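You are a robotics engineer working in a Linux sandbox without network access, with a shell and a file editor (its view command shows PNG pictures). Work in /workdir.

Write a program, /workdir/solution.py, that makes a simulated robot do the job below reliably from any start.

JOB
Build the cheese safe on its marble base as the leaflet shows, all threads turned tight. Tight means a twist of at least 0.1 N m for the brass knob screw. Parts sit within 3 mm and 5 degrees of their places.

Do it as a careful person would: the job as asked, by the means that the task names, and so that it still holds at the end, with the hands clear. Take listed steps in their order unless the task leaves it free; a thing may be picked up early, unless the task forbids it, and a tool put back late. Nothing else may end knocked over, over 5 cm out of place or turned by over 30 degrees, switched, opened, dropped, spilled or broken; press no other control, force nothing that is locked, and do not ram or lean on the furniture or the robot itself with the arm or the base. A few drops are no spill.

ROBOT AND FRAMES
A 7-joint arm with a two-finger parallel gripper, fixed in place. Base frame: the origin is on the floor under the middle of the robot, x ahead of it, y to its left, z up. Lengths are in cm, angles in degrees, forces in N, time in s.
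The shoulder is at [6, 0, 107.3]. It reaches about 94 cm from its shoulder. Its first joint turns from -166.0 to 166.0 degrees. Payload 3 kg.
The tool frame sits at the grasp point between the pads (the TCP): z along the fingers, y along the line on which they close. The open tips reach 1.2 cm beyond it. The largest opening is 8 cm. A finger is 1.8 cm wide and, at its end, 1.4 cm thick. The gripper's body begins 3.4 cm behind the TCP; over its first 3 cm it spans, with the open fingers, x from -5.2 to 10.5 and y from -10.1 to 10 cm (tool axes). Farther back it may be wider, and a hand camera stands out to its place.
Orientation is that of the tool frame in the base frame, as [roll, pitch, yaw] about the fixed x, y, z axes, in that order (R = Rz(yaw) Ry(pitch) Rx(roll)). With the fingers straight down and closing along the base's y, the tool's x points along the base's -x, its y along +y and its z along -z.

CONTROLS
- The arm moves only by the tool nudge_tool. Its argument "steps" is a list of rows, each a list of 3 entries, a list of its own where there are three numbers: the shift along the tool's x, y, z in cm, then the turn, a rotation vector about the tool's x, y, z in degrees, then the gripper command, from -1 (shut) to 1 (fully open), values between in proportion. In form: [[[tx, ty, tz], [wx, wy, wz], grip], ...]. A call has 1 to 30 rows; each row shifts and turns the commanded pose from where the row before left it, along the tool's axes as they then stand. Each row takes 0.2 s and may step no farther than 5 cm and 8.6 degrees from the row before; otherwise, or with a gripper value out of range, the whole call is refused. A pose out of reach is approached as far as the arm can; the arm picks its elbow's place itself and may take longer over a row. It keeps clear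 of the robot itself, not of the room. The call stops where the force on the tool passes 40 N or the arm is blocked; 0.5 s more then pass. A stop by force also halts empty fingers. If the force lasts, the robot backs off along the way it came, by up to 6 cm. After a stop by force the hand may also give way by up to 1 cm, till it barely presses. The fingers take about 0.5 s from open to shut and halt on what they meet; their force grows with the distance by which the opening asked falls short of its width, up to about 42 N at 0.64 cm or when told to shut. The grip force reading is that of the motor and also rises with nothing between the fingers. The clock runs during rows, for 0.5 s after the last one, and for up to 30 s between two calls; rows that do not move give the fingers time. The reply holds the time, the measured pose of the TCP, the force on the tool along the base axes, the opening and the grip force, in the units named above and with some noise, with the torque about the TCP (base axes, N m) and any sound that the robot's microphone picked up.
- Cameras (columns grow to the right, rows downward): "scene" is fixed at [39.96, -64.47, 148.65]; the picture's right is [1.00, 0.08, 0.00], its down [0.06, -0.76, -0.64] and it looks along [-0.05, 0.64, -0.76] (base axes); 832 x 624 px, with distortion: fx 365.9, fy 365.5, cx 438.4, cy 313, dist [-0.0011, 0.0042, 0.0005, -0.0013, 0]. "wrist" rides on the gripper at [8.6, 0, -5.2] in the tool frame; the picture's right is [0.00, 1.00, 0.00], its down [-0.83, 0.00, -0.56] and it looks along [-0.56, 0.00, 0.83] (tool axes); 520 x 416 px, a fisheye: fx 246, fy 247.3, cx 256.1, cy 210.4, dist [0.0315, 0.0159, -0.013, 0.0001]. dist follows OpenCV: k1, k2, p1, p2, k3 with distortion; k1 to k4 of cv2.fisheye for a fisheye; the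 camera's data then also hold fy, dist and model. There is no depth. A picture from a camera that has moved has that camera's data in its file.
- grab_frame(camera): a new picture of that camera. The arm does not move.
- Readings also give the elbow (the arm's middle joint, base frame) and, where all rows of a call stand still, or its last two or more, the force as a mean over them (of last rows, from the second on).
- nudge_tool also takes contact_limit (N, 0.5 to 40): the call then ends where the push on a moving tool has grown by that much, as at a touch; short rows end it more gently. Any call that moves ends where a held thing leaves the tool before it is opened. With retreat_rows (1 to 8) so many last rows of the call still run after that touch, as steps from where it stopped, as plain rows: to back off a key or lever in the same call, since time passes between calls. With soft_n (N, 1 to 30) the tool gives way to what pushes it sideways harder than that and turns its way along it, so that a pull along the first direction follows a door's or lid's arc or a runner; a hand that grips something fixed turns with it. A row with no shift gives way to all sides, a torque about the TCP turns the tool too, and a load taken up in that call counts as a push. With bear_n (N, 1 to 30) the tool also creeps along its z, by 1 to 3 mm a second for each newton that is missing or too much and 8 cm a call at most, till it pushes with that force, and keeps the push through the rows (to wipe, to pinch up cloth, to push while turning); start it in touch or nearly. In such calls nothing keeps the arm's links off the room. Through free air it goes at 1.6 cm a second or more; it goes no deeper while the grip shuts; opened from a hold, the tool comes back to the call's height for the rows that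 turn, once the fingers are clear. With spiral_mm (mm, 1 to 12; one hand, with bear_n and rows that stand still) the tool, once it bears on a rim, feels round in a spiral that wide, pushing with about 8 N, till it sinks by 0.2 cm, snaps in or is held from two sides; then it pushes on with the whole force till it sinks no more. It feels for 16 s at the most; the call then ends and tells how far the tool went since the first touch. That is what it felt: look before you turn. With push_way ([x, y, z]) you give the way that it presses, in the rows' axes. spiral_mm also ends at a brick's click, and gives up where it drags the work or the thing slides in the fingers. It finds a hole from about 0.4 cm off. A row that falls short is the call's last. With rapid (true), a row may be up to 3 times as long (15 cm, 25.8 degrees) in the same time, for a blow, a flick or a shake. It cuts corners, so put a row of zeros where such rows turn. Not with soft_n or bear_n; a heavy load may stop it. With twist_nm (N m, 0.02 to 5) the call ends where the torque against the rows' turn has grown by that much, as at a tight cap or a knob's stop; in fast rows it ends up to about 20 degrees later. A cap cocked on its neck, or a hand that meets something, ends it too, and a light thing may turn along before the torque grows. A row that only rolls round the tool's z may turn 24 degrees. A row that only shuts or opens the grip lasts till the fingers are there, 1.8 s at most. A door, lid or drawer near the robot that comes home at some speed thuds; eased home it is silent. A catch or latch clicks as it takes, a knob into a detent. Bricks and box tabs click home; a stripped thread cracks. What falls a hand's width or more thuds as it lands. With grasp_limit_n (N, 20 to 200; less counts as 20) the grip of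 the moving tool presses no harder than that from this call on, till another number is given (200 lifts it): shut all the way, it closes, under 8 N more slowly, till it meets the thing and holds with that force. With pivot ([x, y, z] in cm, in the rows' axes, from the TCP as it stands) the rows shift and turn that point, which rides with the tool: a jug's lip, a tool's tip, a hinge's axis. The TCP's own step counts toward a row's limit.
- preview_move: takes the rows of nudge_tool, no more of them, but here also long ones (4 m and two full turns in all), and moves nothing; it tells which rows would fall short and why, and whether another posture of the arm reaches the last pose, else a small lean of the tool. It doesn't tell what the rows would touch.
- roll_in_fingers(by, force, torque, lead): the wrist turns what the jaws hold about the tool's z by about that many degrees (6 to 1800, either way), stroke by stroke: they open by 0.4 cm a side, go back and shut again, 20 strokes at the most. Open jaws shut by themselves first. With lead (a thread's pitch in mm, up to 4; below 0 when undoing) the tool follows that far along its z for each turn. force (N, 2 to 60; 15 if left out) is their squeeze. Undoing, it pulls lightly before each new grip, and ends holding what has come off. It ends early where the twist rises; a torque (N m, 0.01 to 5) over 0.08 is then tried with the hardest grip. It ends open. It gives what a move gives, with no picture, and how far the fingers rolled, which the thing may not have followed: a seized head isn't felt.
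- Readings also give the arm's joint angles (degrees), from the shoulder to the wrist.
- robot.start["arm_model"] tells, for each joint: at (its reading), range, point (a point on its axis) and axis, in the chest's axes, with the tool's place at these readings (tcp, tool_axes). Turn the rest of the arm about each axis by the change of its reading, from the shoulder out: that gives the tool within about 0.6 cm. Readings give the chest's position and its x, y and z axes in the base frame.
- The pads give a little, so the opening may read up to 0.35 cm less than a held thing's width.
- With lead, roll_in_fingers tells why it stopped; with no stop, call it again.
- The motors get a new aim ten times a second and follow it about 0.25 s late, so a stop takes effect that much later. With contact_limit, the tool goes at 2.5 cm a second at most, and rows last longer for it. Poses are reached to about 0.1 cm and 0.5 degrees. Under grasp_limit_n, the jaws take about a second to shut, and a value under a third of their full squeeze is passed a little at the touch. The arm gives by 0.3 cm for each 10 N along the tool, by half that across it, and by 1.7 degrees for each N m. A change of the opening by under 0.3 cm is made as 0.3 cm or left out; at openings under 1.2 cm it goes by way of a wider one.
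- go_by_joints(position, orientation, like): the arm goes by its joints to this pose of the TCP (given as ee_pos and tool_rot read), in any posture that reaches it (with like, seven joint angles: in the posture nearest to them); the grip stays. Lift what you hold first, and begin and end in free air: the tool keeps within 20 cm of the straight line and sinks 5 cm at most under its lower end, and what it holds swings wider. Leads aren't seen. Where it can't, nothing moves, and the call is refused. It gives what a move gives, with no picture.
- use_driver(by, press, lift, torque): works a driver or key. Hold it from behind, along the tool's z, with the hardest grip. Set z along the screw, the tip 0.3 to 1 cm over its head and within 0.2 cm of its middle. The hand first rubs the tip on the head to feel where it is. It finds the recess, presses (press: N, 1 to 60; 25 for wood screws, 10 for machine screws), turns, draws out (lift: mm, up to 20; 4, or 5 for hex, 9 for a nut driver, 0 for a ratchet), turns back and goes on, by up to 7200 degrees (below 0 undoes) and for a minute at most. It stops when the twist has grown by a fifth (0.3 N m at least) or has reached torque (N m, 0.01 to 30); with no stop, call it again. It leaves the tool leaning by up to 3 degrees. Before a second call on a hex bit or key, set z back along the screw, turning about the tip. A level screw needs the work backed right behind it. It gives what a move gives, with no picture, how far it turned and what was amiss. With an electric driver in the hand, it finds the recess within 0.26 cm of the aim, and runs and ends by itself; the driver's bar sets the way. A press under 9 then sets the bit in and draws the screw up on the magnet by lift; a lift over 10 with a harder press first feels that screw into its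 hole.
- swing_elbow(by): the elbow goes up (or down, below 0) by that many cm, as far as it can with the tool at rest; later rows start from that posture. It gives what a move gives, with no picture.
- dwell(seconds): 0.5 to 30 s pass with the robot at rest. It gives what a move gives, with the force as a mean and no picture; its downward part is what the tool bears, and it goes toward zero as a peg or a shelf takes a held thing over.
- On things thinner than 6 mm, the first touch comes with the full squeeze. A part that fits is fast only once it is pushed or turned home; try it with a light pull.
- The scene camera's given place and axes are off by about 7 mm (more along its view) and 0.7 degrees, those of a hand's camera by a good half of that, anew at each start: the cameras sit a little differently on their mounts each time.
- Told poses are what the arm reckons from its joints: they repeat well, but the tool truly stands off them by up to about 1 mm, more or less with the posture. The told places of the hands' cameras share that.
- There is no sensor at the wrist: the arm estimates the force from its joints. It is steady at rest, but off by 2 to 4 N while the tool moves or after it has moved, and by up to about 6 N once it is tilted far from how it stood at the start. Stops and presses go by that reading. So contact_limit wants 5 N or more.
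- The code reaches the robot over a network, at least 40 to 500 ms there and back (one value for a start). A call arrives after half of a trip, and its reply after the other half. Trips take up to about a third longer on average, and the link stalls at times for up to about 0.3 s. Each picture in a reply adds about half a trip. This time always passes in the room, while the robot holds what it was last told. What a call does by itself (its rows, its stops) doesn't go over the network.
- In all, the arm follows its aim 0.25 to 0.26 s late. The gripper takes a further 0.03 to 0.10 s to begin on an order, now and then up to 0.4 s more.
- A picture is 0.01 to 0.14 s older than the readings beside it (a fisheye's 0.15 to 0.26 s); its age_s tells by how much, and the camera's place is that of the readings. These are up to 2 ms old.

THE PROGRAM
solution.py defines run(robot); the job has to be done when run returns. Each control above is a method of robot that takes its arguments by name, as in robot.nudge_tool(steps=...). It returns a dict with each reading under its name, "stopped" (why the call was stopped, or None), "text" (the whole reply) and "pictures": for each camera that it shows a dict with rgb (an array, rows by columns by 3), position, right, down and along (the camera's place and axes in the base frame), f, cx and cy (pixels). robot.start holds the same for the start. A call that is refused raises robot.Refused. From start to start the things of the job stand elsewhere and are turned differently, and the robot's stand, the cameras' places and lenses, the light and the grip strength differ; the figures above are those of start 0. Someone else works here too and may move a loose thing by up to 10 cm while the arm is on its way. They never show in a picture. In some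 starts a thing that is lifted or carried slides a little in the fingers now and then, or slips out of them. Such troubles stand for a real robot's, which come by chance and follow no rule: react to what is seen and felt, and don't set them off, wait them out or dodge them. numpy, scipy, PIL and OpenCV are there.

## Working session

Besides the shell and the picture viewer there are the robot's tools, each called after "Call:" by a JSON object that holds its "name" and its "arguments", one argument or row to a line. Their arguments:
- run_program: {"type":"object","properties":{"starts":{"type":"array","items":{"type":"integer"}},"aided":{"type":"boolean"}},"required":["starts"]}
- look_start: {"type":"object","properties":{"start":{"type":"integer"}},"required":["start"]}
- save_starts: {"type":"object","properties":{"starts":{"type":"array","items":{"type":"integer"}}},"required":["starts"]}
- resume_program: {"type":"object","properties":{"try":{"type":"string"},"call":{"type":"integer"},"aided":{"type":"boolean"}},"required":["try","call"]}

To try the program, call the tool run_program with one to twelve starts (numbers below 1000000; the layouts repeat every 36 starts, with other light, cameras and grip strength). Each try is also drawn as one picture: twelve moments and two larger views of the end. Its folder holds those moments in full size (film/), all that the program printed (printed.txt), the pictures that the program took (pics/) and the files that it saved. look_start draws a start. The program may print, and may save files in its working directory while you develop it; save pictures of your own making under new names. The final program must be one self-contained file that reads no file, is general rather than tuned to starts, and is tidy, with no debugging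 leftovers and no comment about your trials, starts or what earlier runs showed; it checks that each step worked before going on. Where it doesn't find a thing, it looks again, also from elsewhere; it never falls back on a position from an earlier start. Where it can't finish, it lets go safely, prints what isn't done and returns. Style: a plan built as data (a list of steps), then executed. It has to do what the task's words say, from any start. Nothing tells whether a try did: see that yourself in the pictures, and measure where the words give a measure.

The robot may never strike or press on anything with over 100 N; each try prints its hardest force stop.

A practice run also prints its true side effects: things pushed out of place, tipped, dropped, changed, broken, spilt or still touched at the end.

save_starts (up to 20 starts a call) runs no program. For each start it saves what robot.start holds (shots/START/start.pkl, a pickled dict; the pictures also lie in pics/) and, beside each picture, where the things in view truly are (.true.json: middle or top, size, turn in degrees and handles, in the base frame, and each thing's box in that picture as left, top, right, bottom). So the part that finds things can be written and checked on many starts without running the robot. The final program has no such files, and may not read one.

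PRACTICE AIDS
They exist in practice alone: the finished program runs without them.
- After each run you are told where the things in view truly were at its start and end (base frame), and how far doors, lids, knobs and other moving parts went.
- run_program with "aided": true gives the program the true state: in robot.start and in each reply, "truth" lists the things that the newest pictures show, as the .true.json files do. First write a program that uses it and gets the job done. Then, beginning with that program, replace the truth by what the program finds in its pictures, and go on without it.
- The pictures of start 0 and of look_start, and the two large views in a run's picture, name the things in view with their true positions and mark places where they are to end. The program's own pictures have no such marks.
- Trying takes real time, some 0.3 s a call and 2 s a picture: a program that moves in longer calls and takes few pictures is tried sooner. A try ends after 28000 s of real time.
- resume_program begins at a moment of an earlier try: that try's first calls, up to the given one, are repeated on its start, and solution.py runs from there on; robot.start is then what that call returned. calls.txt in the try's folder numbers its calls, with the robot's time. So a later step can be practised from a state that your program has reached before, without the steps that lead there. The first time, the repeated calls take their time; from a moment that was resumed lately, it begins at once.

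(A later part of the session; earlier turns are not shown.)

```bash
        raise Trouble("the screw did not come tight")

    def return_driver(self):
        block = self.bench.one("block")
        self.hands.transfer(self.bench.one("driver"), [Seat(block, Pose.upright((0, 3, 0.5), yaw), BLOCK_HIGH, 0.5)
                                                       for yaw in (0, 180)])
        self.bench.rise()


PLAN = ([("find the base", Job.find_base), ("find the parts", Job.find_parts),
         ("slide the sleeve over the rod", Job.slide_on, "sleeve"),
         ("slide the shelf over the rod", Job.slide_on, "shelf"),
         ("bring the base within reach", Job.bring_base_near),
         ("see how the posts are turned", Job.read_grooves)]
        + [(f"set post {i + 1}", Job.set_post, corner) for i, corner in enumerate(CORNERS)]
        + [("measure the posts", Job.measure_posts), ("bring the panels within reach", Job.bring_rack_near)]
        + [(f"slide in panel {side + 1}", Job.set_panel, side) for side in range(4)]
        + [("put on the roof", Job.slide_on, "roof"), ("put on the knob", Job.slide_on, "knob"),
           ("set the screw into the knob", Job.set_screw), ("run the screw in", Job.run_screw_in),
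           ("tighten the screw", Job.tighten), ("put the screwdriver back", Job.return_driver)])


def run(robot):
    job = Job(robot)
    for index, (name, step, *arguments) in enumerate(PLAN):
        dbg_step(job, name)
        for attempt in range(3):
            try:
                if attempt:
                    job.hands.recover()
                step(job, *arguments)
                break
            except (Trouble, robot.Refused) as trouble:
                print(f"{name}: {trouble}")
                dbg("TROUBLE", name, trouble)
        else:
            return
    print("The cheese safe is built.")
EOF
python3 - <<'EOF'
p='/workdir/src/d_vision.py'; s=open(p).read()
s=s.replace('''    def project(self, points''','''    def imagined(self, tool, blockers):
        """The same camera on the tool at another pose, to foresee what it would show."""
        view = copy(self)
        view.tool, view.camera, view.blockers = tool, tool @ self.tool.inverse() @ self.camera, blockers
        return view

    def project(self, points''',1)
open(p,'w').write(s)
p='/workdir/src/a_geometry.py'; s=open(p).read()
s=s.replace("from itertools","from copy import copy\nfrom itertools",1); open(p,'w').write(s)
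p='/workdir/src/f_arm.py'; s=open(p).read()
s=s.replace("self.robot, self.opening = robot, OPEN","self.robot, self.opening, self.last_view = robot, OPEN, None").replace('''        return View(picture, self.pose, self.width, self.mount)''','''        self.last_view = View(picture, self.pose, self.width, self.mount)
        return self.last_view''')
open(p,'w').write(s)
p='/workdir/dev/dbg.py'; s=open(p).read()
s=s.replace("job.base=b.one('base'); job.views=None","job.base=b.one('base'); job.views=None; job.arm.picture()")
s=s.replace("""'n%d'%fit.count,fit.x,""","""'n%d'%fit.count,np.r_[fit.pose.p-pose.p,turn_of(fit.pose.R@pose.R.T)],""")
open(p,'w').write(s)
EOF
cat > /tmp/t.py <<'EOF'
exec(open('/workdir/dev/lib.py').read())
import time
R=Run('022_start3'); ims=[]
for n in (113,117,143):
    V,sh,p0,p1=R.fit(n); v=V[0]; t0=time.time(); f=fit_pose(V,HELD_SHAPES['panel'],p0,HANDLING['panel'].play,Pose(p0(9.7*Z),v.tool.R),SLID_IN_FINGERS)
    T=min([t for t in v.truth if t['name']=='gauze panel'],key=lambda t:norm(t['centre']-p0(5*Z))); print(n,f.quality,f.pose(4.95*Z)-T['centre'],f.pose.lean,T['tilt'],time.time()-t0)
R=Run('022_start7')
for n in (95,100):
    V,sh,p0,p1=R.fit(n); t0=time.time(); f=fit_pose(V,sh,p0,(.3,.3,.04,0,0,1),moves=SLID_ON_TABLE); print(n,f.quality,f.pose.p,[t['centre'] for t in V[0].truth if t['name']=='panel holder'],time.time()-t0)
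R=Run('021_start1'); save('a',[R.show(n,400) for n in (135,142,137,64)],4)
EOF
python3 dev/build.py && python3 /tmp/t.py
```

```text
113 0.8202247191011236 [ 0.056 -0.001 -0.575] 3.1484154113974085 0 0.5223865509033203
117 0.9659090909090909 [-0.02   0.115 -0.361] 1.0367992225901161 2 0.3825523853302002
143 0.9302325581395349 [0.058 0.02  0.034] 2.8575066925299804 3 0.4848453998565674
95 0.8088888888888889 [66.578 46.697 74.002] [[66.6, 46.7, 75.3]] 0.34877514839172363
100 0.5866666666666667 [65.376 44.947 74.022] [[65.4, 44.9, 75.3]] 0.3450279235839844
```

View /workdir/view/a.png

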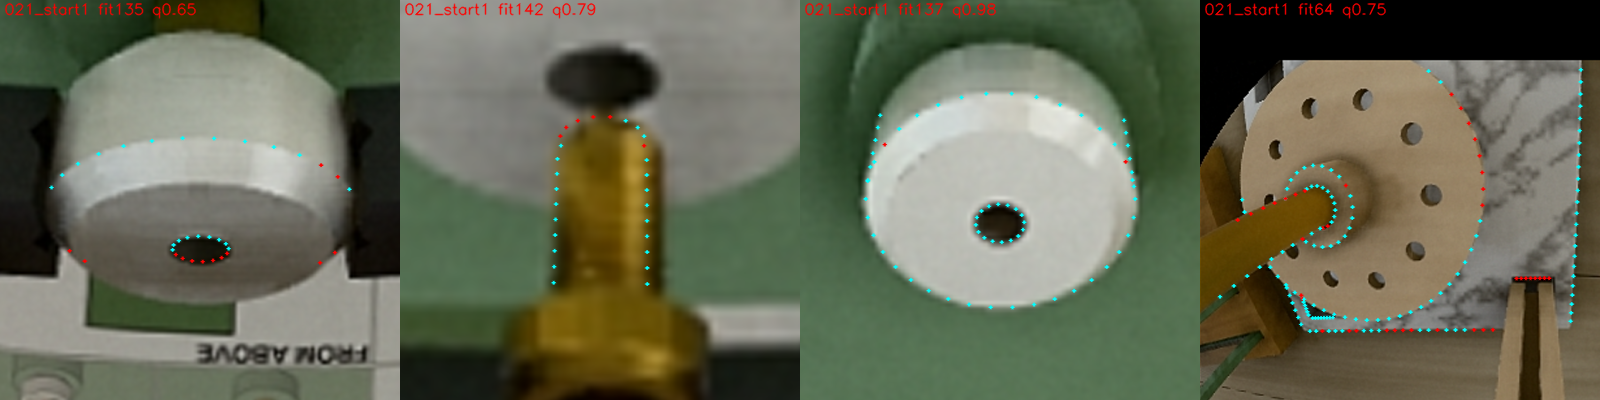

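```bash
cd /workdir; wc -l src/*.py; ls; ls runs 2>/dev/null | tail -5
```

```text
  102 src/a_geometry.py
  105 src/b_shapes.py
  125 src/c_parts.py
  198 src/d_vision.py
  186 src/e_search.py
  192 src/f_arm.py
  239 src/g_bench.py
  329 src/h_hands.py
  202 src/i_job.py
 1678 total
dev
pics
runs
shots
solution.py
src
start0
view
022_start11
022_start19
022_start29
022_start3
022_start7
```

```bash
cd /workdir; cat src/a_geometry.py src/b_shapes.py src/c_parts.py
```

```text
"""Builds the cheese safe on its marble base.

Parts are found in the wrist camera's pictures and measured by fitting their edges. The camera's
mount is calibrated on the base first. Lengths are in cm, angles in degrees, forces in N.
"""
from copy import copy
from itertools import islice
from typing import NamedTuple

import cv2
import numpy as np
from scipy.optimize import least_squares
from scipy.spatial import cKDTree
from scipy.spatial.transform import Rotation

# ---------------------------------------------------------------------------------- geometry

X, Y, Z = np.eye(3)


def turn(vector):
    """The rotation matrix of a rotation vector."""
    return Rotation.from_rotvec(np.asarray(vector, float), degrees=True).as_matrix()


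def turn_of(matrix):
    """The rotation vector of a rotation matrix."""
    return Rotation.from_matrix(matrix).as_rotvec(degrees=True)


def unit(v):
    v = np.asarray(v, float)
    return v / (np.linalg.norm(v, axis=-1, keepdims=True) + 1e-12)


def norm(v):
    return float(np.linalg.norm(v))


def wrap(angle, period=360.0):
    return (angle + period / 2) % period - period / 2


def heading(v):
    return float(np.degrees(np.arctan2(v[1], v[0])))


def toward(angle):
    return turn(angle * Z) @ X


def angle_between(a, b):
    return float(np.degrees(np.arctan2(norm(np.cross(a, b)), np.dot(a, b))))


def swing(a, b):
    """The smallest rotation that takes direction a to direction b."""
    return turn(unit(np.cross(a, b)) * angle_between(a, b))


class Pose:
    """A place and an orientation."""

    def __init__(self, p=(0, 0, 0), R=None):
        self.p = np.array(p, float)
        self.R = np.eye(3) if R is None else np.array(R, float)

    @staticmethod
    def upright(p, yaw=0.0):
        return Pose(p, turn(yaw * Z))

    def __matmul__(self, other):
        return Pose(self.p + self.R @ other.p, self.R @ other.R)

    def __call__(self, points):
        return np.asarray(points, float) @ self.R.T + self.p

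    def inverse(self):
        return Pose(-self.R.T @ self.p, self.R.T)

    def shifted(self, by):
        return Pose(self.p + by, self.R)

    def raised(self, by):
        return self.shifted(by * Z)

    def varied(self, x):
        """Shifted by x[:3] and turned by x[3:], both in its own axes."""
        return self @ Pose(x[:3], turn(x[3:6]))

    def gap(self, other):
        """The distance and the angle to another pose."""
        return norm(self.p - other.p), norm(turn_of(self.R.T @ other.R))

    @property
    def yaw(self):
        return heading(self.R[:, 0])

    @property
    def lean(self):
        return angle_between(self.R[:, 2], Z)


# ------------------------------------------------------------------------------------ shapes

# What tells an edge's inside from its outside, as weights on the picture's red, green and blue.
ANY, DARK, GREEN, WHITE, BLUE = np.array([[0, 0, 0], [-0.58, -0.58, -0.58], [-1.6, 1.6, 0],
                                          [-0.2, 0.2, 1.0], [-1.0, -0.2, 1.2]])


class Shape:
    """A part as points on its edges and as convex solids that hide what lies behind them."""

    def __init__(self):
        self.rows = np.zeros((0, 12))   # point, tangent, inward direction, contrast
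        self.walls = []                 # round walls: their outlines depend on the viewpoint
        self.solids = []                # each as (plane normals, plane offsets)
        self.cloud = np.zeros((0, 3))   # points all over its surface, for keeping clear of it

    def add(self, points, tangents, inward, contrast):
        columns = np.broadcast_arrays(points, tangents, inward, contrast)
        self.rows = np.vstack([self.rows, np.hstack(columns)])
        return self

    def line(self, a, b, step, inward=Z, contrast=ANY):
        a, b = np.array(a, float), np.array(b, float)
        n = max(1, round(norm(b - a) / step))
        share = (np.arange(n)[:, None] + 1.0) / (n + 1)
        return self.add(a + share * (b - a), unit(b - a), inward, contrast)

    def outline(self, corners, z, step, contrast=ANY):
        """A level polygon, given anticlockwise."""
        points = np.array([(x, y, z) for x, y in corners])
        for a, b in zip(points, np.roll(points, -1, 0)):
            self.line(a, b, step, np.cross(Z, unit(b - a)), contrast)
        return self

    def ring(self, radius, z, count, contrast=ANY, centre=(0, 0)):
        angles = 2 * np.pi * (np.arange(count) + 0.5) / count
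        out = np.c_[np.cos(angles), np.sin(angles), np.zeros(count)]
        return self.add(radius * out + (*centre, z), np.cross(Z, out), -out, contrast)

    def block(self, low, high):
        self.solids.append((np.vstack([np.eye(3), -np.eye(3)]), np.r_[high, -np.array(low)]))
        ticks = [np.linspace(a, b, min(int((b - a) / 1.5) + 2, 14)) for a, b in zip(low, high)]
        points = np.stack(np.meshgrid(*ticks), -1).reshape(-1, 3)
        self.cloud = np.vstack([self.cloud, points[((points == low) | (points == high)).any(1)]])
        return self

    def drum(self, radius, low, high):
        normals = np.array([toward(a) for a in range(0, 360, 18)] + [Z, -Z])
        self.solids.append((normals, np.r_[np.full(20, radius * 0.985), high, -low]))
        rim = radius * normals[:20:1 if radius > 2 else 2]
        self.cloud = np.vstack([self.cloud] + [rim + z * Z for z in np.linspace(
            low, high, int((high - low) / 1.5) + 2)])
        return self

    def include(self, other, pose):
        """Takes in another shape; its round walls count only where they share this one's axis."""
        rows = other.rows
        self.add(pose(rows[:, :3]), rows[:, 3:6] @ pose.R.T, rows[:, 6:9] @ pose.R.T, rows[:, 9:])
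        if norm(pose.p[:2]) < 0.2 and pose.lean < 3:
            self.walls += [(z + pose.p[2], *rest) for z, *rest in other.walls]
        self.solids += [(n @ pose.R.T, d + n @ pose.R.T @ pose.p) for n, d in other.solids]
        self.cloud = np.vstack([self.cloud, pose(other.cloud)])
        return self

    def wall(self, profile, step, contrast=ANY, oval=1.0):
        """The outline of a round wall through (height, radius) pairs; oval scales it along y."""
        heights, radii = np.array(profile, float).T
        z = np.arange(heights[0] + step / 2, heights[-1], step)
        radius = np.interp(z, heights, radii)
        slope = (np.interp(z + 0.02, heights, radii) - np.interp(z - 0.02, heights, radii)) / 0.04
        self.walls.append((z, radius, slope, contrast, oval))
        return self

    def edges(self, eye):
        """The edge rows as seen from a point in the shape's own frame."""
        rows = [self.rows]
        distance, facing = max(np.hypot(eye[0], eye[1]), 1e-6), unit(eye * (1, 1, 0))
        for z, radius, slope, contrast, oval in self.walls:
            cos = (radius + slope * (eye[2] - z)) / distance
            keep = np.abs(cos) < 0.9
            cos, sin = cos[keep, None], np.sqrt(1 - cos[keep, None] ** 2)
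            for side in (1, -1):
                out = cos * facing + side * sin * np.cross(Z, facing)
                rows.append(np.hstack([out * (1, oval, 0) * radius[keep, None] + z[keep, None] * Z,
                                       unit(Z + slope[keep, None] * out), -out,
                                       np.broadcast_to(contrast, out.shape)]))
        return np.vstack(rows)

    def hides(self, eye, points, margin):
        """Which points lie behind the solids, grown by the margin; all in the shape's frame."""
        hidden = np.zeros(len(points), bool)
        for normals, offsets in self.solids:
            room = offsets + margin - normals @ eye
            rate = (points - eye) @ normals.T
            at = room / np.where(np.abs(rate) < 1e-9, 1e-9, rate)
            enters = np.where(rate < -1e-9, at, 0).max(1)
            leaves = np.where(rate >= -1e-9, at, 1).min(1)
            hidden |= enters < np.minimum(leaves, 1)
        return hidden


def rectangle(length, width, x=0.0, y=0.0):
    return [(x + i * length / 2, y + j * width / 2) for i, j in ((1, 1), (-1, 1), (-1, -1), (1, -1))]


# ------------------------------------------------------------------------------------- parts
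# Each part's frame has its origin at the middle of its foot.

SLAB, ROD_TOP, SOCKET, SOCKET_FLOOR = 2.2, 16.15, 7.0, 0.8
SLEEVE_HIGH, SHELF_HIGH, POST_HIGH, PANEL_HIGH = 4.2, 2.2, 12.0, 9.9
ROOF_PLATE, ROOF_HIGH, KNOB_HIGH, SCREW_HIGH, BLOCK_HIGH = 1.2, 2.8, 2.0, 1.7, 4.5
PANEL_LONG, DRIVER_LONG, OVAL = 12.9, 20.6, 0.94
RACK_HIGH, SEAT, LEAFLET_SLOPE = 2.6, 0.8, 63.0
ROOF_SEAT, KNOB_SEAT = 12.2, 15.0
ROUND = ("sleeve", "shelf", "knob")
CORNERS, PITS = rectangle(2 * SOCKET, 2 * SOCKET), rectangle(6, 6)
SLOTS = [(0, y) for y in (-6, -2, 2, 6)]


def base_shape():
    shape = Shape().outline(rectangle(18.38, 18.38), SLAB, 0.6, WHITE)
    for x, y in CORNERS:
        shape.outline(rectangle(2.26, 2.26, x, y), SLAB, 0.3, DARK)
    shape.wall([(SLAB + 2, 0.67), (ROD_TOP - 0.3, 0.67)], 0.5)
    return shape.block((-9.2, -9.2, 0), (9.2, 9.2, SLAB)).drum(0.68, SLAB, ROD_TOP)


def sleeve_shape():
    shape = Shape().ring(0.74, SLEEVE_HIGH - 0.1, 24, DARK).ring(1.2, SLEEVE_HIGH, 24)
    shape.ring(1.2, 0, 24).wall([(0, 1.2), (SLEEVE_HIGH, 1.2)], 0.3)
    return shape.drum(1.2, 0, SLEEVE_HIGH - 0.1)


def shelf_shape():
    shape = Shape().ring(5.4, 0.6, 60).ring(1.4, SHELF_HIGH, 24).ring(0.73, SHELF_HIGH, 20, DARK)
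    return shape.drum(5.4, 0, 0.6).drum(1.4, 0.6, SHELF_HIGH)


def post_shape():
    """Its grooves face along x and y."""
    a, g, d = 1.1, 0.36, 0.5
    section = [(a, a), (g, a), (g, d), (-g, d), (-g, a), (-a, a), (-a, -a), (a, -a),
               (a, -g), (d, -g), (d, g), (a, g)]
    shape = Shape().outline(section, POST_HIGH, 0.2).outline(section, 0, 0.25)
    for x, y in section:
        if max(abs(x), abs(y)) == a:
            shape.line((x, y, 0), (x, y, POST_HIGH), 0.7, -unit([x, y, 0]))
    for low, high in (((-a, -a), (d, d)), ((-a, -a), (a, -g)), ((-a, -a), (-g, a)), ((g, g), (a, a))):
        shape.block((*low, 0), (*high, POST_HIGH))
    return shape


def panel_shape():
    """It is long along x and thin along y."""
    shape = Shape().outline(rectangle(PANEL_LONG, 0.6), PANEL_HIGH, 0.45, GREEN)
    for x, y in rectangle(PANEL_LONG, 0.6):
        shape.line((x, y, 2), (x, y, PANEL_HIGH), 0.9, -np.sign(x) * X)
    return shape.block((-PANEL_LONG / 2, -0.3, 0), (PANEL_LONG / 2, 0.3, PANEL_HIGH))


def roof_shape():
    shape = Shape().outline(rectangle(18, 18), ROOF_PLATE, 0.6)
    shape.ring(2.2, ROOF_HIGH, 32).ring(0.75, ROOF_HIGH, 24, DARK)
    return shape.block((-9, -9, 0), (9, 9, ROOF_PLATE)).drum(2.2, ROOF_PLATE, ROOF_HIGH)


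def knob_shape():
    shape = Shape().ring(0.3, KNOB_HIGH, 16, DARK).ring(1.7, KNOB_HIGH - 0.3, 36, WHITE)
    shape.wall([(0, 1.7), (KNOB_HIGH - 0.3, 1.7)], 0.3, WHITE)
    return shape.drum(1.7, 0, KNOB_HIGH - 0.3).drum(1.4, 0, KNOB_HIGH)


def screw_shape():
    shape = Shape().ring(0.5, SCREW_HIGH - 0.1, 20)
    return shape.drum(0.5, SCREW_HIGH - 0.4, SCREW_HIGH - 0.1).drum(0.25, 0, SCREW_HIGH - 0.4)


def shank_shape():
    """What shows of the screw while the fingers cover its head."""
    return Shape().wall([(0.1, 0.25), (1.0, 0.25)], 0.1).ring(0.24, 0.02, 16).drum(0.25, 0, SCREW_HIGH - 0.4)


def panel_rim_shape():
    """What shows of a panel that is seen edge on."""
    shape, a, t = Shape(), PANEL_LONG / 2, 0.3
    for side in (1, -1):
        shape.line((-a, side * t, PANEL_HIGH), (a, side * t, PANEL_HIGH), 0.5, -side * Y, GREEN)
        for end in (1, -1):
            shape.line((end * a, side * t, 0), (end * a, side * t, PANEL_HIGH), 0.5, -side * Y, GREEN)
        shape.line((side * a, -t, 0), (side * a, t, 0), 0.07, Z, GREEN)
        shape.line((side * a, -t, PANEL_HIGH), (side * a, t, PANEL_HIGH), 0.07, -side * X)
    return shape.block((-a, -t, 0), (a, t, PANEL_HIGH))


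def holder_shape(length, width, height):
    shape = Shape().outline(rectangle(length, width), height, 0.4)
    return shape.block((-length / 2, -width / 2, 0), (length / 2, width / 2, height))


def driver_shape():
    """Its origin is its tip. Its handle has flats toward x and y, and is wider along x."""
    shape = Shape().wall([(13.9, 1.5), (14.7, 1.58), (15.5, 1.62), (19.3, 1.63)], 0.4, oval=OVAL)
    shape.wall([(10.8, 1.32), (11.8, 1.27)], 0.3, BLUE, OVAL).wall([(0.8, 0.28), (8, 0.28)], 0.6)
    for z, half_x, half_y in ((10.65, 1.2, 1.11), (12.93, 1.32, 1.22)):
        for out, half in ((X, half_x), (-X, half_x), (Y, half_y), (-Y, half_y)):
            side = np.cross(Z, out)
            shape.line(half * (out - 0.4 * side) + z * Z, half * (out + 0.4 * side) + z * Z, 0.15, -out)
    shape.drum(0.27, 0, 10.6).drum(1.1, 10.65, 14).drum(1.4, 14.5, DRIVER_LONG)
    shape.cloud = np.vstack([shape.cloud, Shape().drum(1.6, 14.5, 20).cloud])
    return shape


def leaflet_shape():
    """Its origin is the middle of its lower edge, and it leans back along y."""
    up = turn(LEAFLET_SLOPE * X) @ Y
    shape = Shape().line(-21 * X, 21 * X, 1.0, up, WHITE)
    for x in (-21, 21):
        shape.line(x * X, x * X + 29.7 * up, 1.0, -np.sign(x) * X, WHITE)
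    shape.cloud = np.array([x * X + s * up for x in np.linspace(-21, 21, 29) for s in np.linspace(0, 29.7, 21)])
    return shape


SHAPES = {"leaflet": leaflet_shape(), "base": base_shape(), "sleeve": sleeve_shape(), "shelf": shelf_shape(),
          "post": post_shape(), "panel": panel_shape(), "roof": roof_shape(), "knob": knob_shape(),
          "screw": screw_shape(), "stand": holder_shape(11, 11, 2.2),
          "rack": holder_shape(15, 16, 2.6), "block": holder_shape(6, 11, BLOCK_HIGH),
          "driver": driver_shape()}

HELD_SHAPES = {**SHAPES, "screw": shank_shape(), "panel": panel_rim_shape()}
```

```bash
cd /workdir; cat src/d_vision.py src/e_search.py
```

```text
# ------------------------------------------------------------------------------------ vision

def hand_shape(opening):
    """The fingers and the palm in the tool's frame, as far as they block the wrist camera."""
    hand, inner = Shape().block((-30, -30, -30), (2.6, 30, -3.3)), opening / 2
    for side in (1, -1):
        for half, near, far, low, high in ((1.0, 0.0, 1.5, -1.2, 1.25), (1.15, 0.5, 2.4, -2.2, -0.3),
                                           (1.3, 0.2, 3.0, -4.0, -1.6)):
            ys = sorted((side * (inner + near), side * (inner + far)))
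            hand.block((-half, ys[0], low), (half, ys[1], high))
    return hand


def told_camera(picture):
    axes = np.array([picture[name] for name in ("right", "down", "along")], float).T
    return Pose(picture["position"], Rotation.from_matrix(axes).as_matrix())


def edge_strength(step, contrast):
    """How strong a step in colour is, where it is of the expected kind."""
    grey = step.mean(-1, keepdims=True)
    plain = np.sqrt(3 * grey[..., 0] ** 2 + 4 * ((step - grey) ** 2).sum(-1))
    return np.where(contrast.any(-1), np.maximum((step * contrast).sum(-1), 0), plain)


class View:
    """A wrist picture with the tool's pose and the camera's mount on the tool."""

    def __init__(self, picture, tool, opening, mount):
        self.image = picture["rgb"].astype(np.float32)
        self.smooth = cv2.GaussianBlur(self.image, (0, 0), 0.7)
        self.focal = np.array([picture["f"], picture["fy"]])
        self.centre = np.array([picture["cx"], picture["cy"]])
        self.distortion = np.r_[1, picture["dist"]][::-1]
        self.tool, self.hand = tool, hand_shape(opening)
        self.blockers = []              # (shape, pose) of known things that may be in the way
        self.camera = tool @ mount

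    def imagined(self, tool, blockers):
        """The same camera on the tool at another pose, to foresee what it would show."""
        view = copy(self)
        view.tool, view.camera, view.blockers = tool, tool @ self.tool.inverse() @ self.camera, blockers
        return view

    def project(self, points, camera=None):
        q = (camera or self.camera).inverse()(points)
        radius = np.hypot(q[..., 0], q[..., 1]) + 1e-12
        angle = np.arctan2(radius, q[..., 2])
        scale = angle * np.polyval(self.distortion, np.minimum(angle, 1.6) ** 2) / radius
        return q[..., :2] * scale[..., None] * self.focal + self.centre

    def shows(self, points, border=5):
        """Which points lie in the picture and are not behind the hand or a blocker."""
        uv = self.project(points)
        height, width = self.image.shape[:2]
        inside = (uv > border).all(-1) & (uv < (width - 1 - border, height - 1 - border)).all(-1)
        inside &= np.linalg.norm(uv - (width / 2, height / 2), axis=-1) < width / 2 - 3 - border
        for shape, pose in [(self.hand, self.tool)] + self.blockers:
            back = pose.inverse()
            inside[inside] = ~shape.hides(back(self.camera.p), back(points[inside]), 0.11)
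        return inside

    def sample(self, uv, image=None):
        uv = np.asarray(uv, np.float32)
        return cv2.remap(self.smooth if image is None else image, uv[..., 0], uv[..., 1],
                         cv2.INTER_CUBIC, borderMode=cv2.BORDER_REPLICATE)

    def sight(self, shape, pose):
        """The edges of a shape that this view should show: points, normals in the picture, contrasts."""
        eye = pose.inverse()(self.camera.p)
        rows = shape.edges(eye)
        rows = rows[~shape.hides(eye, rows[:, :3], -0.03)]
        points = pose(rows[:, :3])
        keep = self.shows(points)
        rows, points = rows[keep], points[keep]
        uv = self.project(points)
        along = self.project(points + 0.02 * rows[:, 3:6] @ pose.R.T) - uv
        inward = self.project(points + 0.02 * rows[:, 6:9] @ pose.R.T) - uv
        normals = unit(along)[:, ::-1] * (1, -1)
        normals *= np.where((normals * inward).sum(1) < 0, -1, 1)[:, None]
        return rows[:, :3], uv, normals, rows[:, 9:]

    def profiles(self, uv, normals, contrasts, reach):
        """How strongly an edge shows at each half pixel along each normal, from -reach to reach."""
        offsets = np.arange(-reach - 0.5, reach + 0.75, 0.5)
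        line = uv[:, None] + offsets[None, :, None] * normals[:, None]
        side = normals[:, None, ::-1] * (1, -1)
        colours = sum(self.sample(line + s * side) for s in (-1.2, 0, 1.2)) / 3
        return offsets[1:-1], edge_strength(colours[:, 2:] - colours[:, :-2], contrasts[:, None])

    def match(self, uv, normals, contrasts, reach):
        """The best edge along each normal: its offset in pixels and its strength."""
        offsets, strength = self.profiles(uv, normals, contrasts, reach + 0.5)
        left, middle, right = strength[:, :-2], strength[:, 1:-1], strength[:, 2:]
        peaks = np.where((middle >= left) & (middle > right), middle, 0)
        best = (np.sqrt(peaks) * np.exp(-0.5 * (offsets[1:-1] / reach) ** 2)).argmax(1)
        i = np.arange(len(uv))
        a, b, c = left[i, best], middle[i, best], right[i, best]
        fine = np.clip(0.5 * (a - c) / np.minimum(a - 2 * b + c, -1e-6), -0.5, 0.5)
        return offsets[1:-1][best] + 0.5 * fine, peaks[i, best]


class Fit:
    """The outcome of an edge fit."""

    def __init__(self, x, errors, strengths):
        self.x, self.count = x, len(errors)
        self.agreeing = (np.abs(errors) < 0.8) & (strengths > 2.5)
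        self.quality = float(self.agreeing.mean()) if self.count else 0.0
        self.pose = None


def fit_edges(sightings, spread, reaches, start=None):
    """Fits parameters x, whose prior is zero with the given spread, to the edges in the pictures.

    Each sighting is (view, shape, place); place(x) gives the shape's pose and the camera's.
    """
    spread = np.array(spread, float)
    free = np.flatnonzero(spread > 0)
    x = np.zeros(len(spread)) if start is None else np.array(start, float)
    errors = strengths = np.zeros(0)
    for reach in reaches:
        found = []
        for view, shape, place in sightings:
            pose, view.camera = place(x)
            points, uv, normals, contrasts = view.sight(shape, pose)
            if len(points):
                offsets, strength = view.match(uv, normals, contrasts, reach)
                found.append((view, place, points, normals, (uv * normals).sum(1) + offsets, strength))
        if not found:
            return Fit(x, np.zeros(0), np.zeros(0))

        def residuals(x):
            parts = []
            for view, place, points, normals, aims, _ in found:
                pose, camera = place(x)
                parts.append((view.project(pose(points), camera) * normals).sum(1) - aims)
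            return np.concatenate(parts)

        strengths = np.concatenate([entry[-1] for entry in found])
        errors = residuals(x)
        slopes = np.array([residuals(x + 1e-3 * np.eye(len(x))[i]) - errors for i in free]).T / 1e-3
        trust = strengths ** 2 / (strengths ** 2 + 36)
        prior, step = spread[free] ** -2, np.zeros(len(free))
        for scale in np.geomspace(reach, max(0.35, reach / 5), 6):
            weights = trust / (1 + ((errors + slopes @ step) / scale) ** 2) ** 2
            step = -np.linalg.solve(slopes.T @ (slopes * weights[:, None]) + np.diag(prior),
                                    slopes.T @ (weights * errors) + prior * x[free])
        x[free] += step
        errors = errors + slopes @ step
    return Fit(x, errors, strengths)


def grid(**axes):
    """All combinations of shifts (x, y, z) and turns (rx, ry, rz), each given as (extent, step)."""
    ticks = [np.arange(-extent, extent + step / 2, step) for extent, step in
             (axes.get(name, (0, 1)) for name in ("x", "y", "z", "rx", "ry", "rz"))]
    return np.stack(np.meshgrid(*ticks), -1).reshape(-1, 6)


def sweep(views, shape, pose, frame, moves):
    """The poses that the moves of a frame give a shape, those whose edges show best first."""
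    turns, within, scores = turn(moves[:, 3:]), frame.inverse() @ pose, np.zeros(len(moves))
    for view in views:
        points, _, normals, contrasts = view.sight(shape, pose)
        pick = np.random.default_rng(0).permutation(len(points))[:200 // len(views)]
        if len(pick):
            uv = view.project(frame(within(points[pick]) @ turns.transpose(0, 2, 1) + moves[:, None, :3]))
            step = view.sample(uv + 1.5 * normals[pick]) - view.sample(uv - 1.5 * normals[pick])
            strength = edge_strength(step, contrasts[pick])
            scores += (strength ** 2 / (strength ** 2 + 15 ** 2)).sum(1)
    while scores.max() > 0:
        best = moves[scores.argmax()]
        yield frame.varied(best) @ within
        scores[(np.abs(moves - best) <= 0.21 * np.ptp(moves, axis=0)).all(1)] = 0


def fit_pose(views, shape, pose, spread, frame=None, moves=None, enough=0.88, reaches=(4, 3, 2, 1.5, 1.5)):
    """Refines a shape's pose. The spread says how far it may shift and turn in the given frame.

    Where that doesn't fit well enough, it starts again from the most promising of the moves.
    """
    frame = frame or pose
    within = frame.inverse() @ pose

    def refine(start):
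        origin = start @ within.inverse()
        fit = fit_edges([(view, shape, lambda x, view=view: (origin.varied(x) @ within, view.camera))
                         for view in views], spread, reaches)
        fit.pose = origin.varied(fit.x) @ within
        return fit

    near = refine(pose)
    if moves is None or near.quality >= enough:
        return near
    others = [refine(start) for start in islice(sweep(views, shape, pose, frame, moves), 3)]
    return max([near] + others, key=lambda fit: fit.quality + 0.05 * (fit is near))
# ------------------------------------------------------------------------------------ search

CELL = 0.25
MATERIALS = ("white", "green", "orange", "blue", "dark", "beech", "table")


def tints(rgb):
    """Brightness, greenness and blueness on a log scale, where light adds a constant to each."""
    red, green, blue = np.moveaxis(np.log(np.maximum(rgb, 0) + 6), -1, 0)
    return np.stack([(red + green + blue) / 3, green - red, blue - green], -1)


def materials(view, table_tint):
    """How much each pixel looks like each material, judged against the table's wood."""
    light, green, blue = np.moveaxis(tints(view.smooth) - table_tint, -1, 0)

    def ramp(value, low, high):
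        return np.clip((value - low) / (high - low), 0, 1)

    lit = ramp(light, -1.3, -0.8)
    return np.stack([lit * ramp(blue + green, 0.08, 0.2) * ramp(blue, 0.02, 0.1) * ramp(blue, 0.6, 0.45),
                     lit * ramp(green - 0.5 * blue, 0.14, 0.28),
                     lit * ramp(blue + green, -0.3, -0.55),
                     ramp(blue, 0.4, 0.6) * ramp(green, 0.1, 0.25),
                     ramp(light, -0.45, -1.1),
                     ramp(light, -0.3, 0) * ramp(green, -0.015, -0.05) * ramp(blue, -0.35, -0.2),
                     lit * ramp(abs(blue), 0.16, 0.08) * ramp(abs(green), 0.12, 0.06)],
                    -1).astype(np.float32)


def patch(outer, inner=0.0, at=((0, 0),)):
    """Points between two outlines about each centre; an outline is a radius or a rectangle's sides."""
    ticks = np.arange(-100, 101) * CELL
    points = np.stack(np.meshgrid(ticks, ticks), -1).reshape(-1, 2)

    def within(size):
        if np.isscalar(size):
            return np.linalg.norm(points, axis=1) < size
        return (np.abs(points) < np.array(size) / 2).all(1)

    return np.vstack([points[within(outer) & ~within(inner)] + centre for centre in at])


def leaflet_looks():
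    looks = [("table", 0, patch((40, 2), at=[(0, -2)]), 0.4), ("white", 0, patch((40, 2), at=[(0, -2)]), -0.6)]
    for z in (2.2, 4.5, 10.7):
        y = z / np.tan(np.radians(LEAFLET_SLOPE))
        looks += [("white", z, patch((41, 1.2), at=[(0, y)]), 0.2),
                  ("white", z, patch((2, 1.2), at=[(-19.5, y), (19.5, y)]), 0.15),
                  ("white", z, patch((2, 1.2), at=[(-23, y), (23, y)]), -0.15)]
    return looks


# For each thing: the turn after which it looks the same, the least score that counts as a find, and
# what it shows from above, as (material, height, points, weight).
LOOKS = {
    "base": (90, 0.2, [("white", SLAB, patch((17.8, 17.8), 6.5), 0.9),
                        ("white", SLAB, patch((23, 23), (20, 20)), -0.9),
                        ("dark", SLAB, patch((1.6, 1.6), at=CORNERS), 0.3)]),
    "roof": (90, 0.5, [("green", ROOF_PLATE, patch((17.5, 17.5)), 1.0),
                       ("green", ROOF_PLATE, patch((22, 22), (19, 19)), -0.8)]),
    "rack": (180, 0.2, [("orange", RACK_HIGH, patch((14.6, 15.6)), 0.7),
                        ("orange", RACK_HIGH, patch((19, 20), (16.5, 17.5)), -0.5),
                        ("green", SEAT + PANEL_HIGH, patch((12.5, 0.6), at=SLOTS), 0.6)]),
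    "block": (360, 0.4, [("orange", BLOCK_HIGH, patch((5.6, 10.6)), 0.8),
                         ("orange", BLOCK_HIGH, patch((9, 14), (7, 12)), -0.5),
                         ("blue", 20.0, patch(1.3, at=[(0, 3.2)]), 0.7)]),
    "stand": (90, 0.2, [("orange", SLAB, patch((10.6, 10.6)), 0.8),
                        ("orange", SLAB, patch((15, 15), (12.5, 12.5)), -0.8),
                        ("beech", SEAT + POST_HIGH, patch((1.8, 1.8), at=PITS), 0.3)]),
    "shelf": (36, 0.25, [("beech", 0.6, patch(5.2, 2), 0.5), ("beech", 0.6, patch(7, 5.8), -0.5),
                        ("dark", 0.6, patch(0.3, at=[3.6 * toward(a)[:2] for a in range(0, 360, 36)]), 0.5),
                        ("dark", 0.6, patch(5.2, 2), -0.8), ("dark", SHELF_HIGH, patch(0.6), 0.4)]),
    "leaflet": (360, 0.45, leaflet_looks()),
    "knob": (0, 0.4, [("white", KNOB_HIGH, patch(1.5, 0.5), 1.0), ("white", KNOB_HIGH, patch(3.8, 2.6), -1.2)]),
    "sleeve": (0, 0.3, [("dark", SLEEVE_HIGH, patch(0.6), 1.0), ("dark", SLEEVE_HIGH, patch(1.2, 0.9), -0.9),
                        ("beech", SLEEVE_HIGH, patch(1.2, 0.9), 0.3)]),
}


class Chart:
    """Several views laid over each other on level planes, to find things by what they show there."""

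    def __init__(self, views, table_tint, table_z, low, high):
        self.views, self.table_z, self.low = views, table_z, np.round(low)
        ticks = [np.arange(a, b) + 1.5 * CELL for a, b in zip(self.low, high)]
        self.nodes = np.stack(np.meshgrid(*ticks), -1)
        self.size = tuple(round(len(t) / CELL) for t in ticks)
        self.places = self.low + CELL * np.stack(np.meshgrid(*map(np.arange, self.size)), -1)
        self.images = [materials(view, table_tint) for view in views]
        self.layers = {}

    def layer(self, material, height):
        """A material on a level plane, as a mean over the views that favours those from above."""
        if height not in self.layers:
            points = np.dstack([self.nodes, np.full(self.nodes.shape[:2], self.table_z + height)])
            total, weights = 0, 2e-3
            for view, image in zip(self.views, self.images):
                steep = np.maximum(unit(view.camera.p - points)[..., 2], 0) ** 4
                shown = view.shows(points.reshape(-1, 3)).reshape(steep.shape)
                weight = cv2.erode((steep * shown).astype(np.float32), None)
                weight = cv2.resize(weight, self.size)[..., None]
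                uv = cv2.resize(view.project(points).astype(np.float32), self.size)
                total = total + weight * cv2.remap(image, uv, None, cv2.INTER_LINEAR)
                weights = weights + weight
            self.layers[height] = np.ascontiguousarray(np.moveaxis(total / weights, -1, 0))
        return self.layers[height][MATERIALS.index(material)]

    def scores(self, looks, yaw):
        """How well a thing with that heading would explain the pictures, for each place."""
        kernels = {}
        for material, height, points, weight in looks:
            cells = np.round(points @ turn(yaw * Z)[:2, :2].T / CELL).astype(int)
            kernels.setdefault((material, height), []).append(np.c_[cells, np.full(len(cells), weight / len(cells))])
        total = 0
        for key, entries in kernels.items():
            entries = np.vstack(entries)
            cells = entries[:, :2].astype(int)
            half = np.abs(cells).max(0)
            kernel = np.zeros(2 * half[::-1] + 1, np.float32)
            np.add.at(kernel, tuple((cells + half).T[::-1]), entries[:, 2])
            total = total + cv2.filter2D(self.layer(*key), -1, kernel, borderType=cv2.BORDER_CONSTANT)
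        return total

    def candidates(self, looks, yaws, allowed, count):
        """The best-scoring upright poses where the mask allows, as (score, pose)."""
        best, best_yaw = np.full(self.size[::-1], -9.0), np.zeros(self.size[::-1])
        for yaw in yaws:
            score = self.scores(looks, yaw)
            best_yaw[score > best] = yaw
            best = np.maximum(best, score)
        best[~allowed] = -9
        found = []
        for _ in range(count):
            at = np.unravel_index(best.argmax(), best.shape)
            found.append((best[at], Pose.upright([*self.places[at], self.table_z], best_yaw[at])))
            best[np.linalg.norm(self.places - self.places[at], axis=-1) < 3] = -9
        return found

    def within(self, points, margin=0.0):
        """The mask of the points' convex outline."""
        mask = np.zeros(self.size[::-1], np.uint8)
        outline = cv2.convexHull(((points[:, :2] - self.low) / CELL).astype(np.int32))
        cv2.fillConvexPoly(mask, outline, 1)
        cv2.polylines(mask, [outline], True, 1, max(1, round(2 * margin / CELL)))
        return mask > 0

    def table_top(self):
        """The corners of the largest stretch of table."""
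        wood = cv2.morphologyEx((self.layer("table", 0) > 0.5).astype(np.uint8), cv2.MORPH_OPEN, np.ones((7, 7)))
        wood = cv2.morphologyEx(wood, cv2.MORPH_CLOSE, np.ones((21, 21)))
        outline = max(cv2.findContours(wood, cv2.RETR_EXTERNAL, cv2.CHAIN_APPROX_SIMPLE)[0], key=cv2.contourArea)
        return self.low + CELL * cv2.convexHull(outline)[:, 0]


def spots_in_reach(nearest, z):
    return np.array([around(r, a, z) for r in range(nearest, 92, 2) for a in np.arange(-30, 100, 1.5)])


def table_height_of(views):
    """The level at which the views agree best in their colours."""
    images = [tints(cv2.GaussianBlur(view.image, (0, 0), 2)) * (0.3, 1, 1) for view in views]
    level = spots_in_reach(46, 0)

    def discord(z):
        points = level + z * Z
        seen = np.array([view.shows(points) & (unit(view.camera.p - points)[:, 2] > 0.55) for view in views])
        samples = np.array([view.sample(view.project(points)[None], image)[0]
                            for view, image in zip(views, images)])
        count = np.maximum(seen.sum(0), 1)
        mean = (seen[..., None] * samples).sum(0) / count[:, None]
        return (seen * np.linalg.norm(samples - mean, axis=-1)).sum() / (count - 1).sum()

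    return min(np.arange(58.0, 90.0), key=discord)


def table_tint_of(views, z):
    """The commonest tint on the table's plane within the arm's reach."""
    points = spots_in_reach(56, z)
    samples = np.vstack([tints(view.sample(view.project(points)[None])[0])[
        view.shows(points) & (unit(view.camera.p - points)[:, 2] > 0.7)] for view in views])
    tint = np.median(samples[samples[:, 2] < np.percentile(samples[:, 2], 70)], 0)
    for _ in range(4):
        tint = np.median(samples[(np.abs(samples - tint) < (0.4, 0.06, 0.08)).all(1)], 0)
    return tint
```

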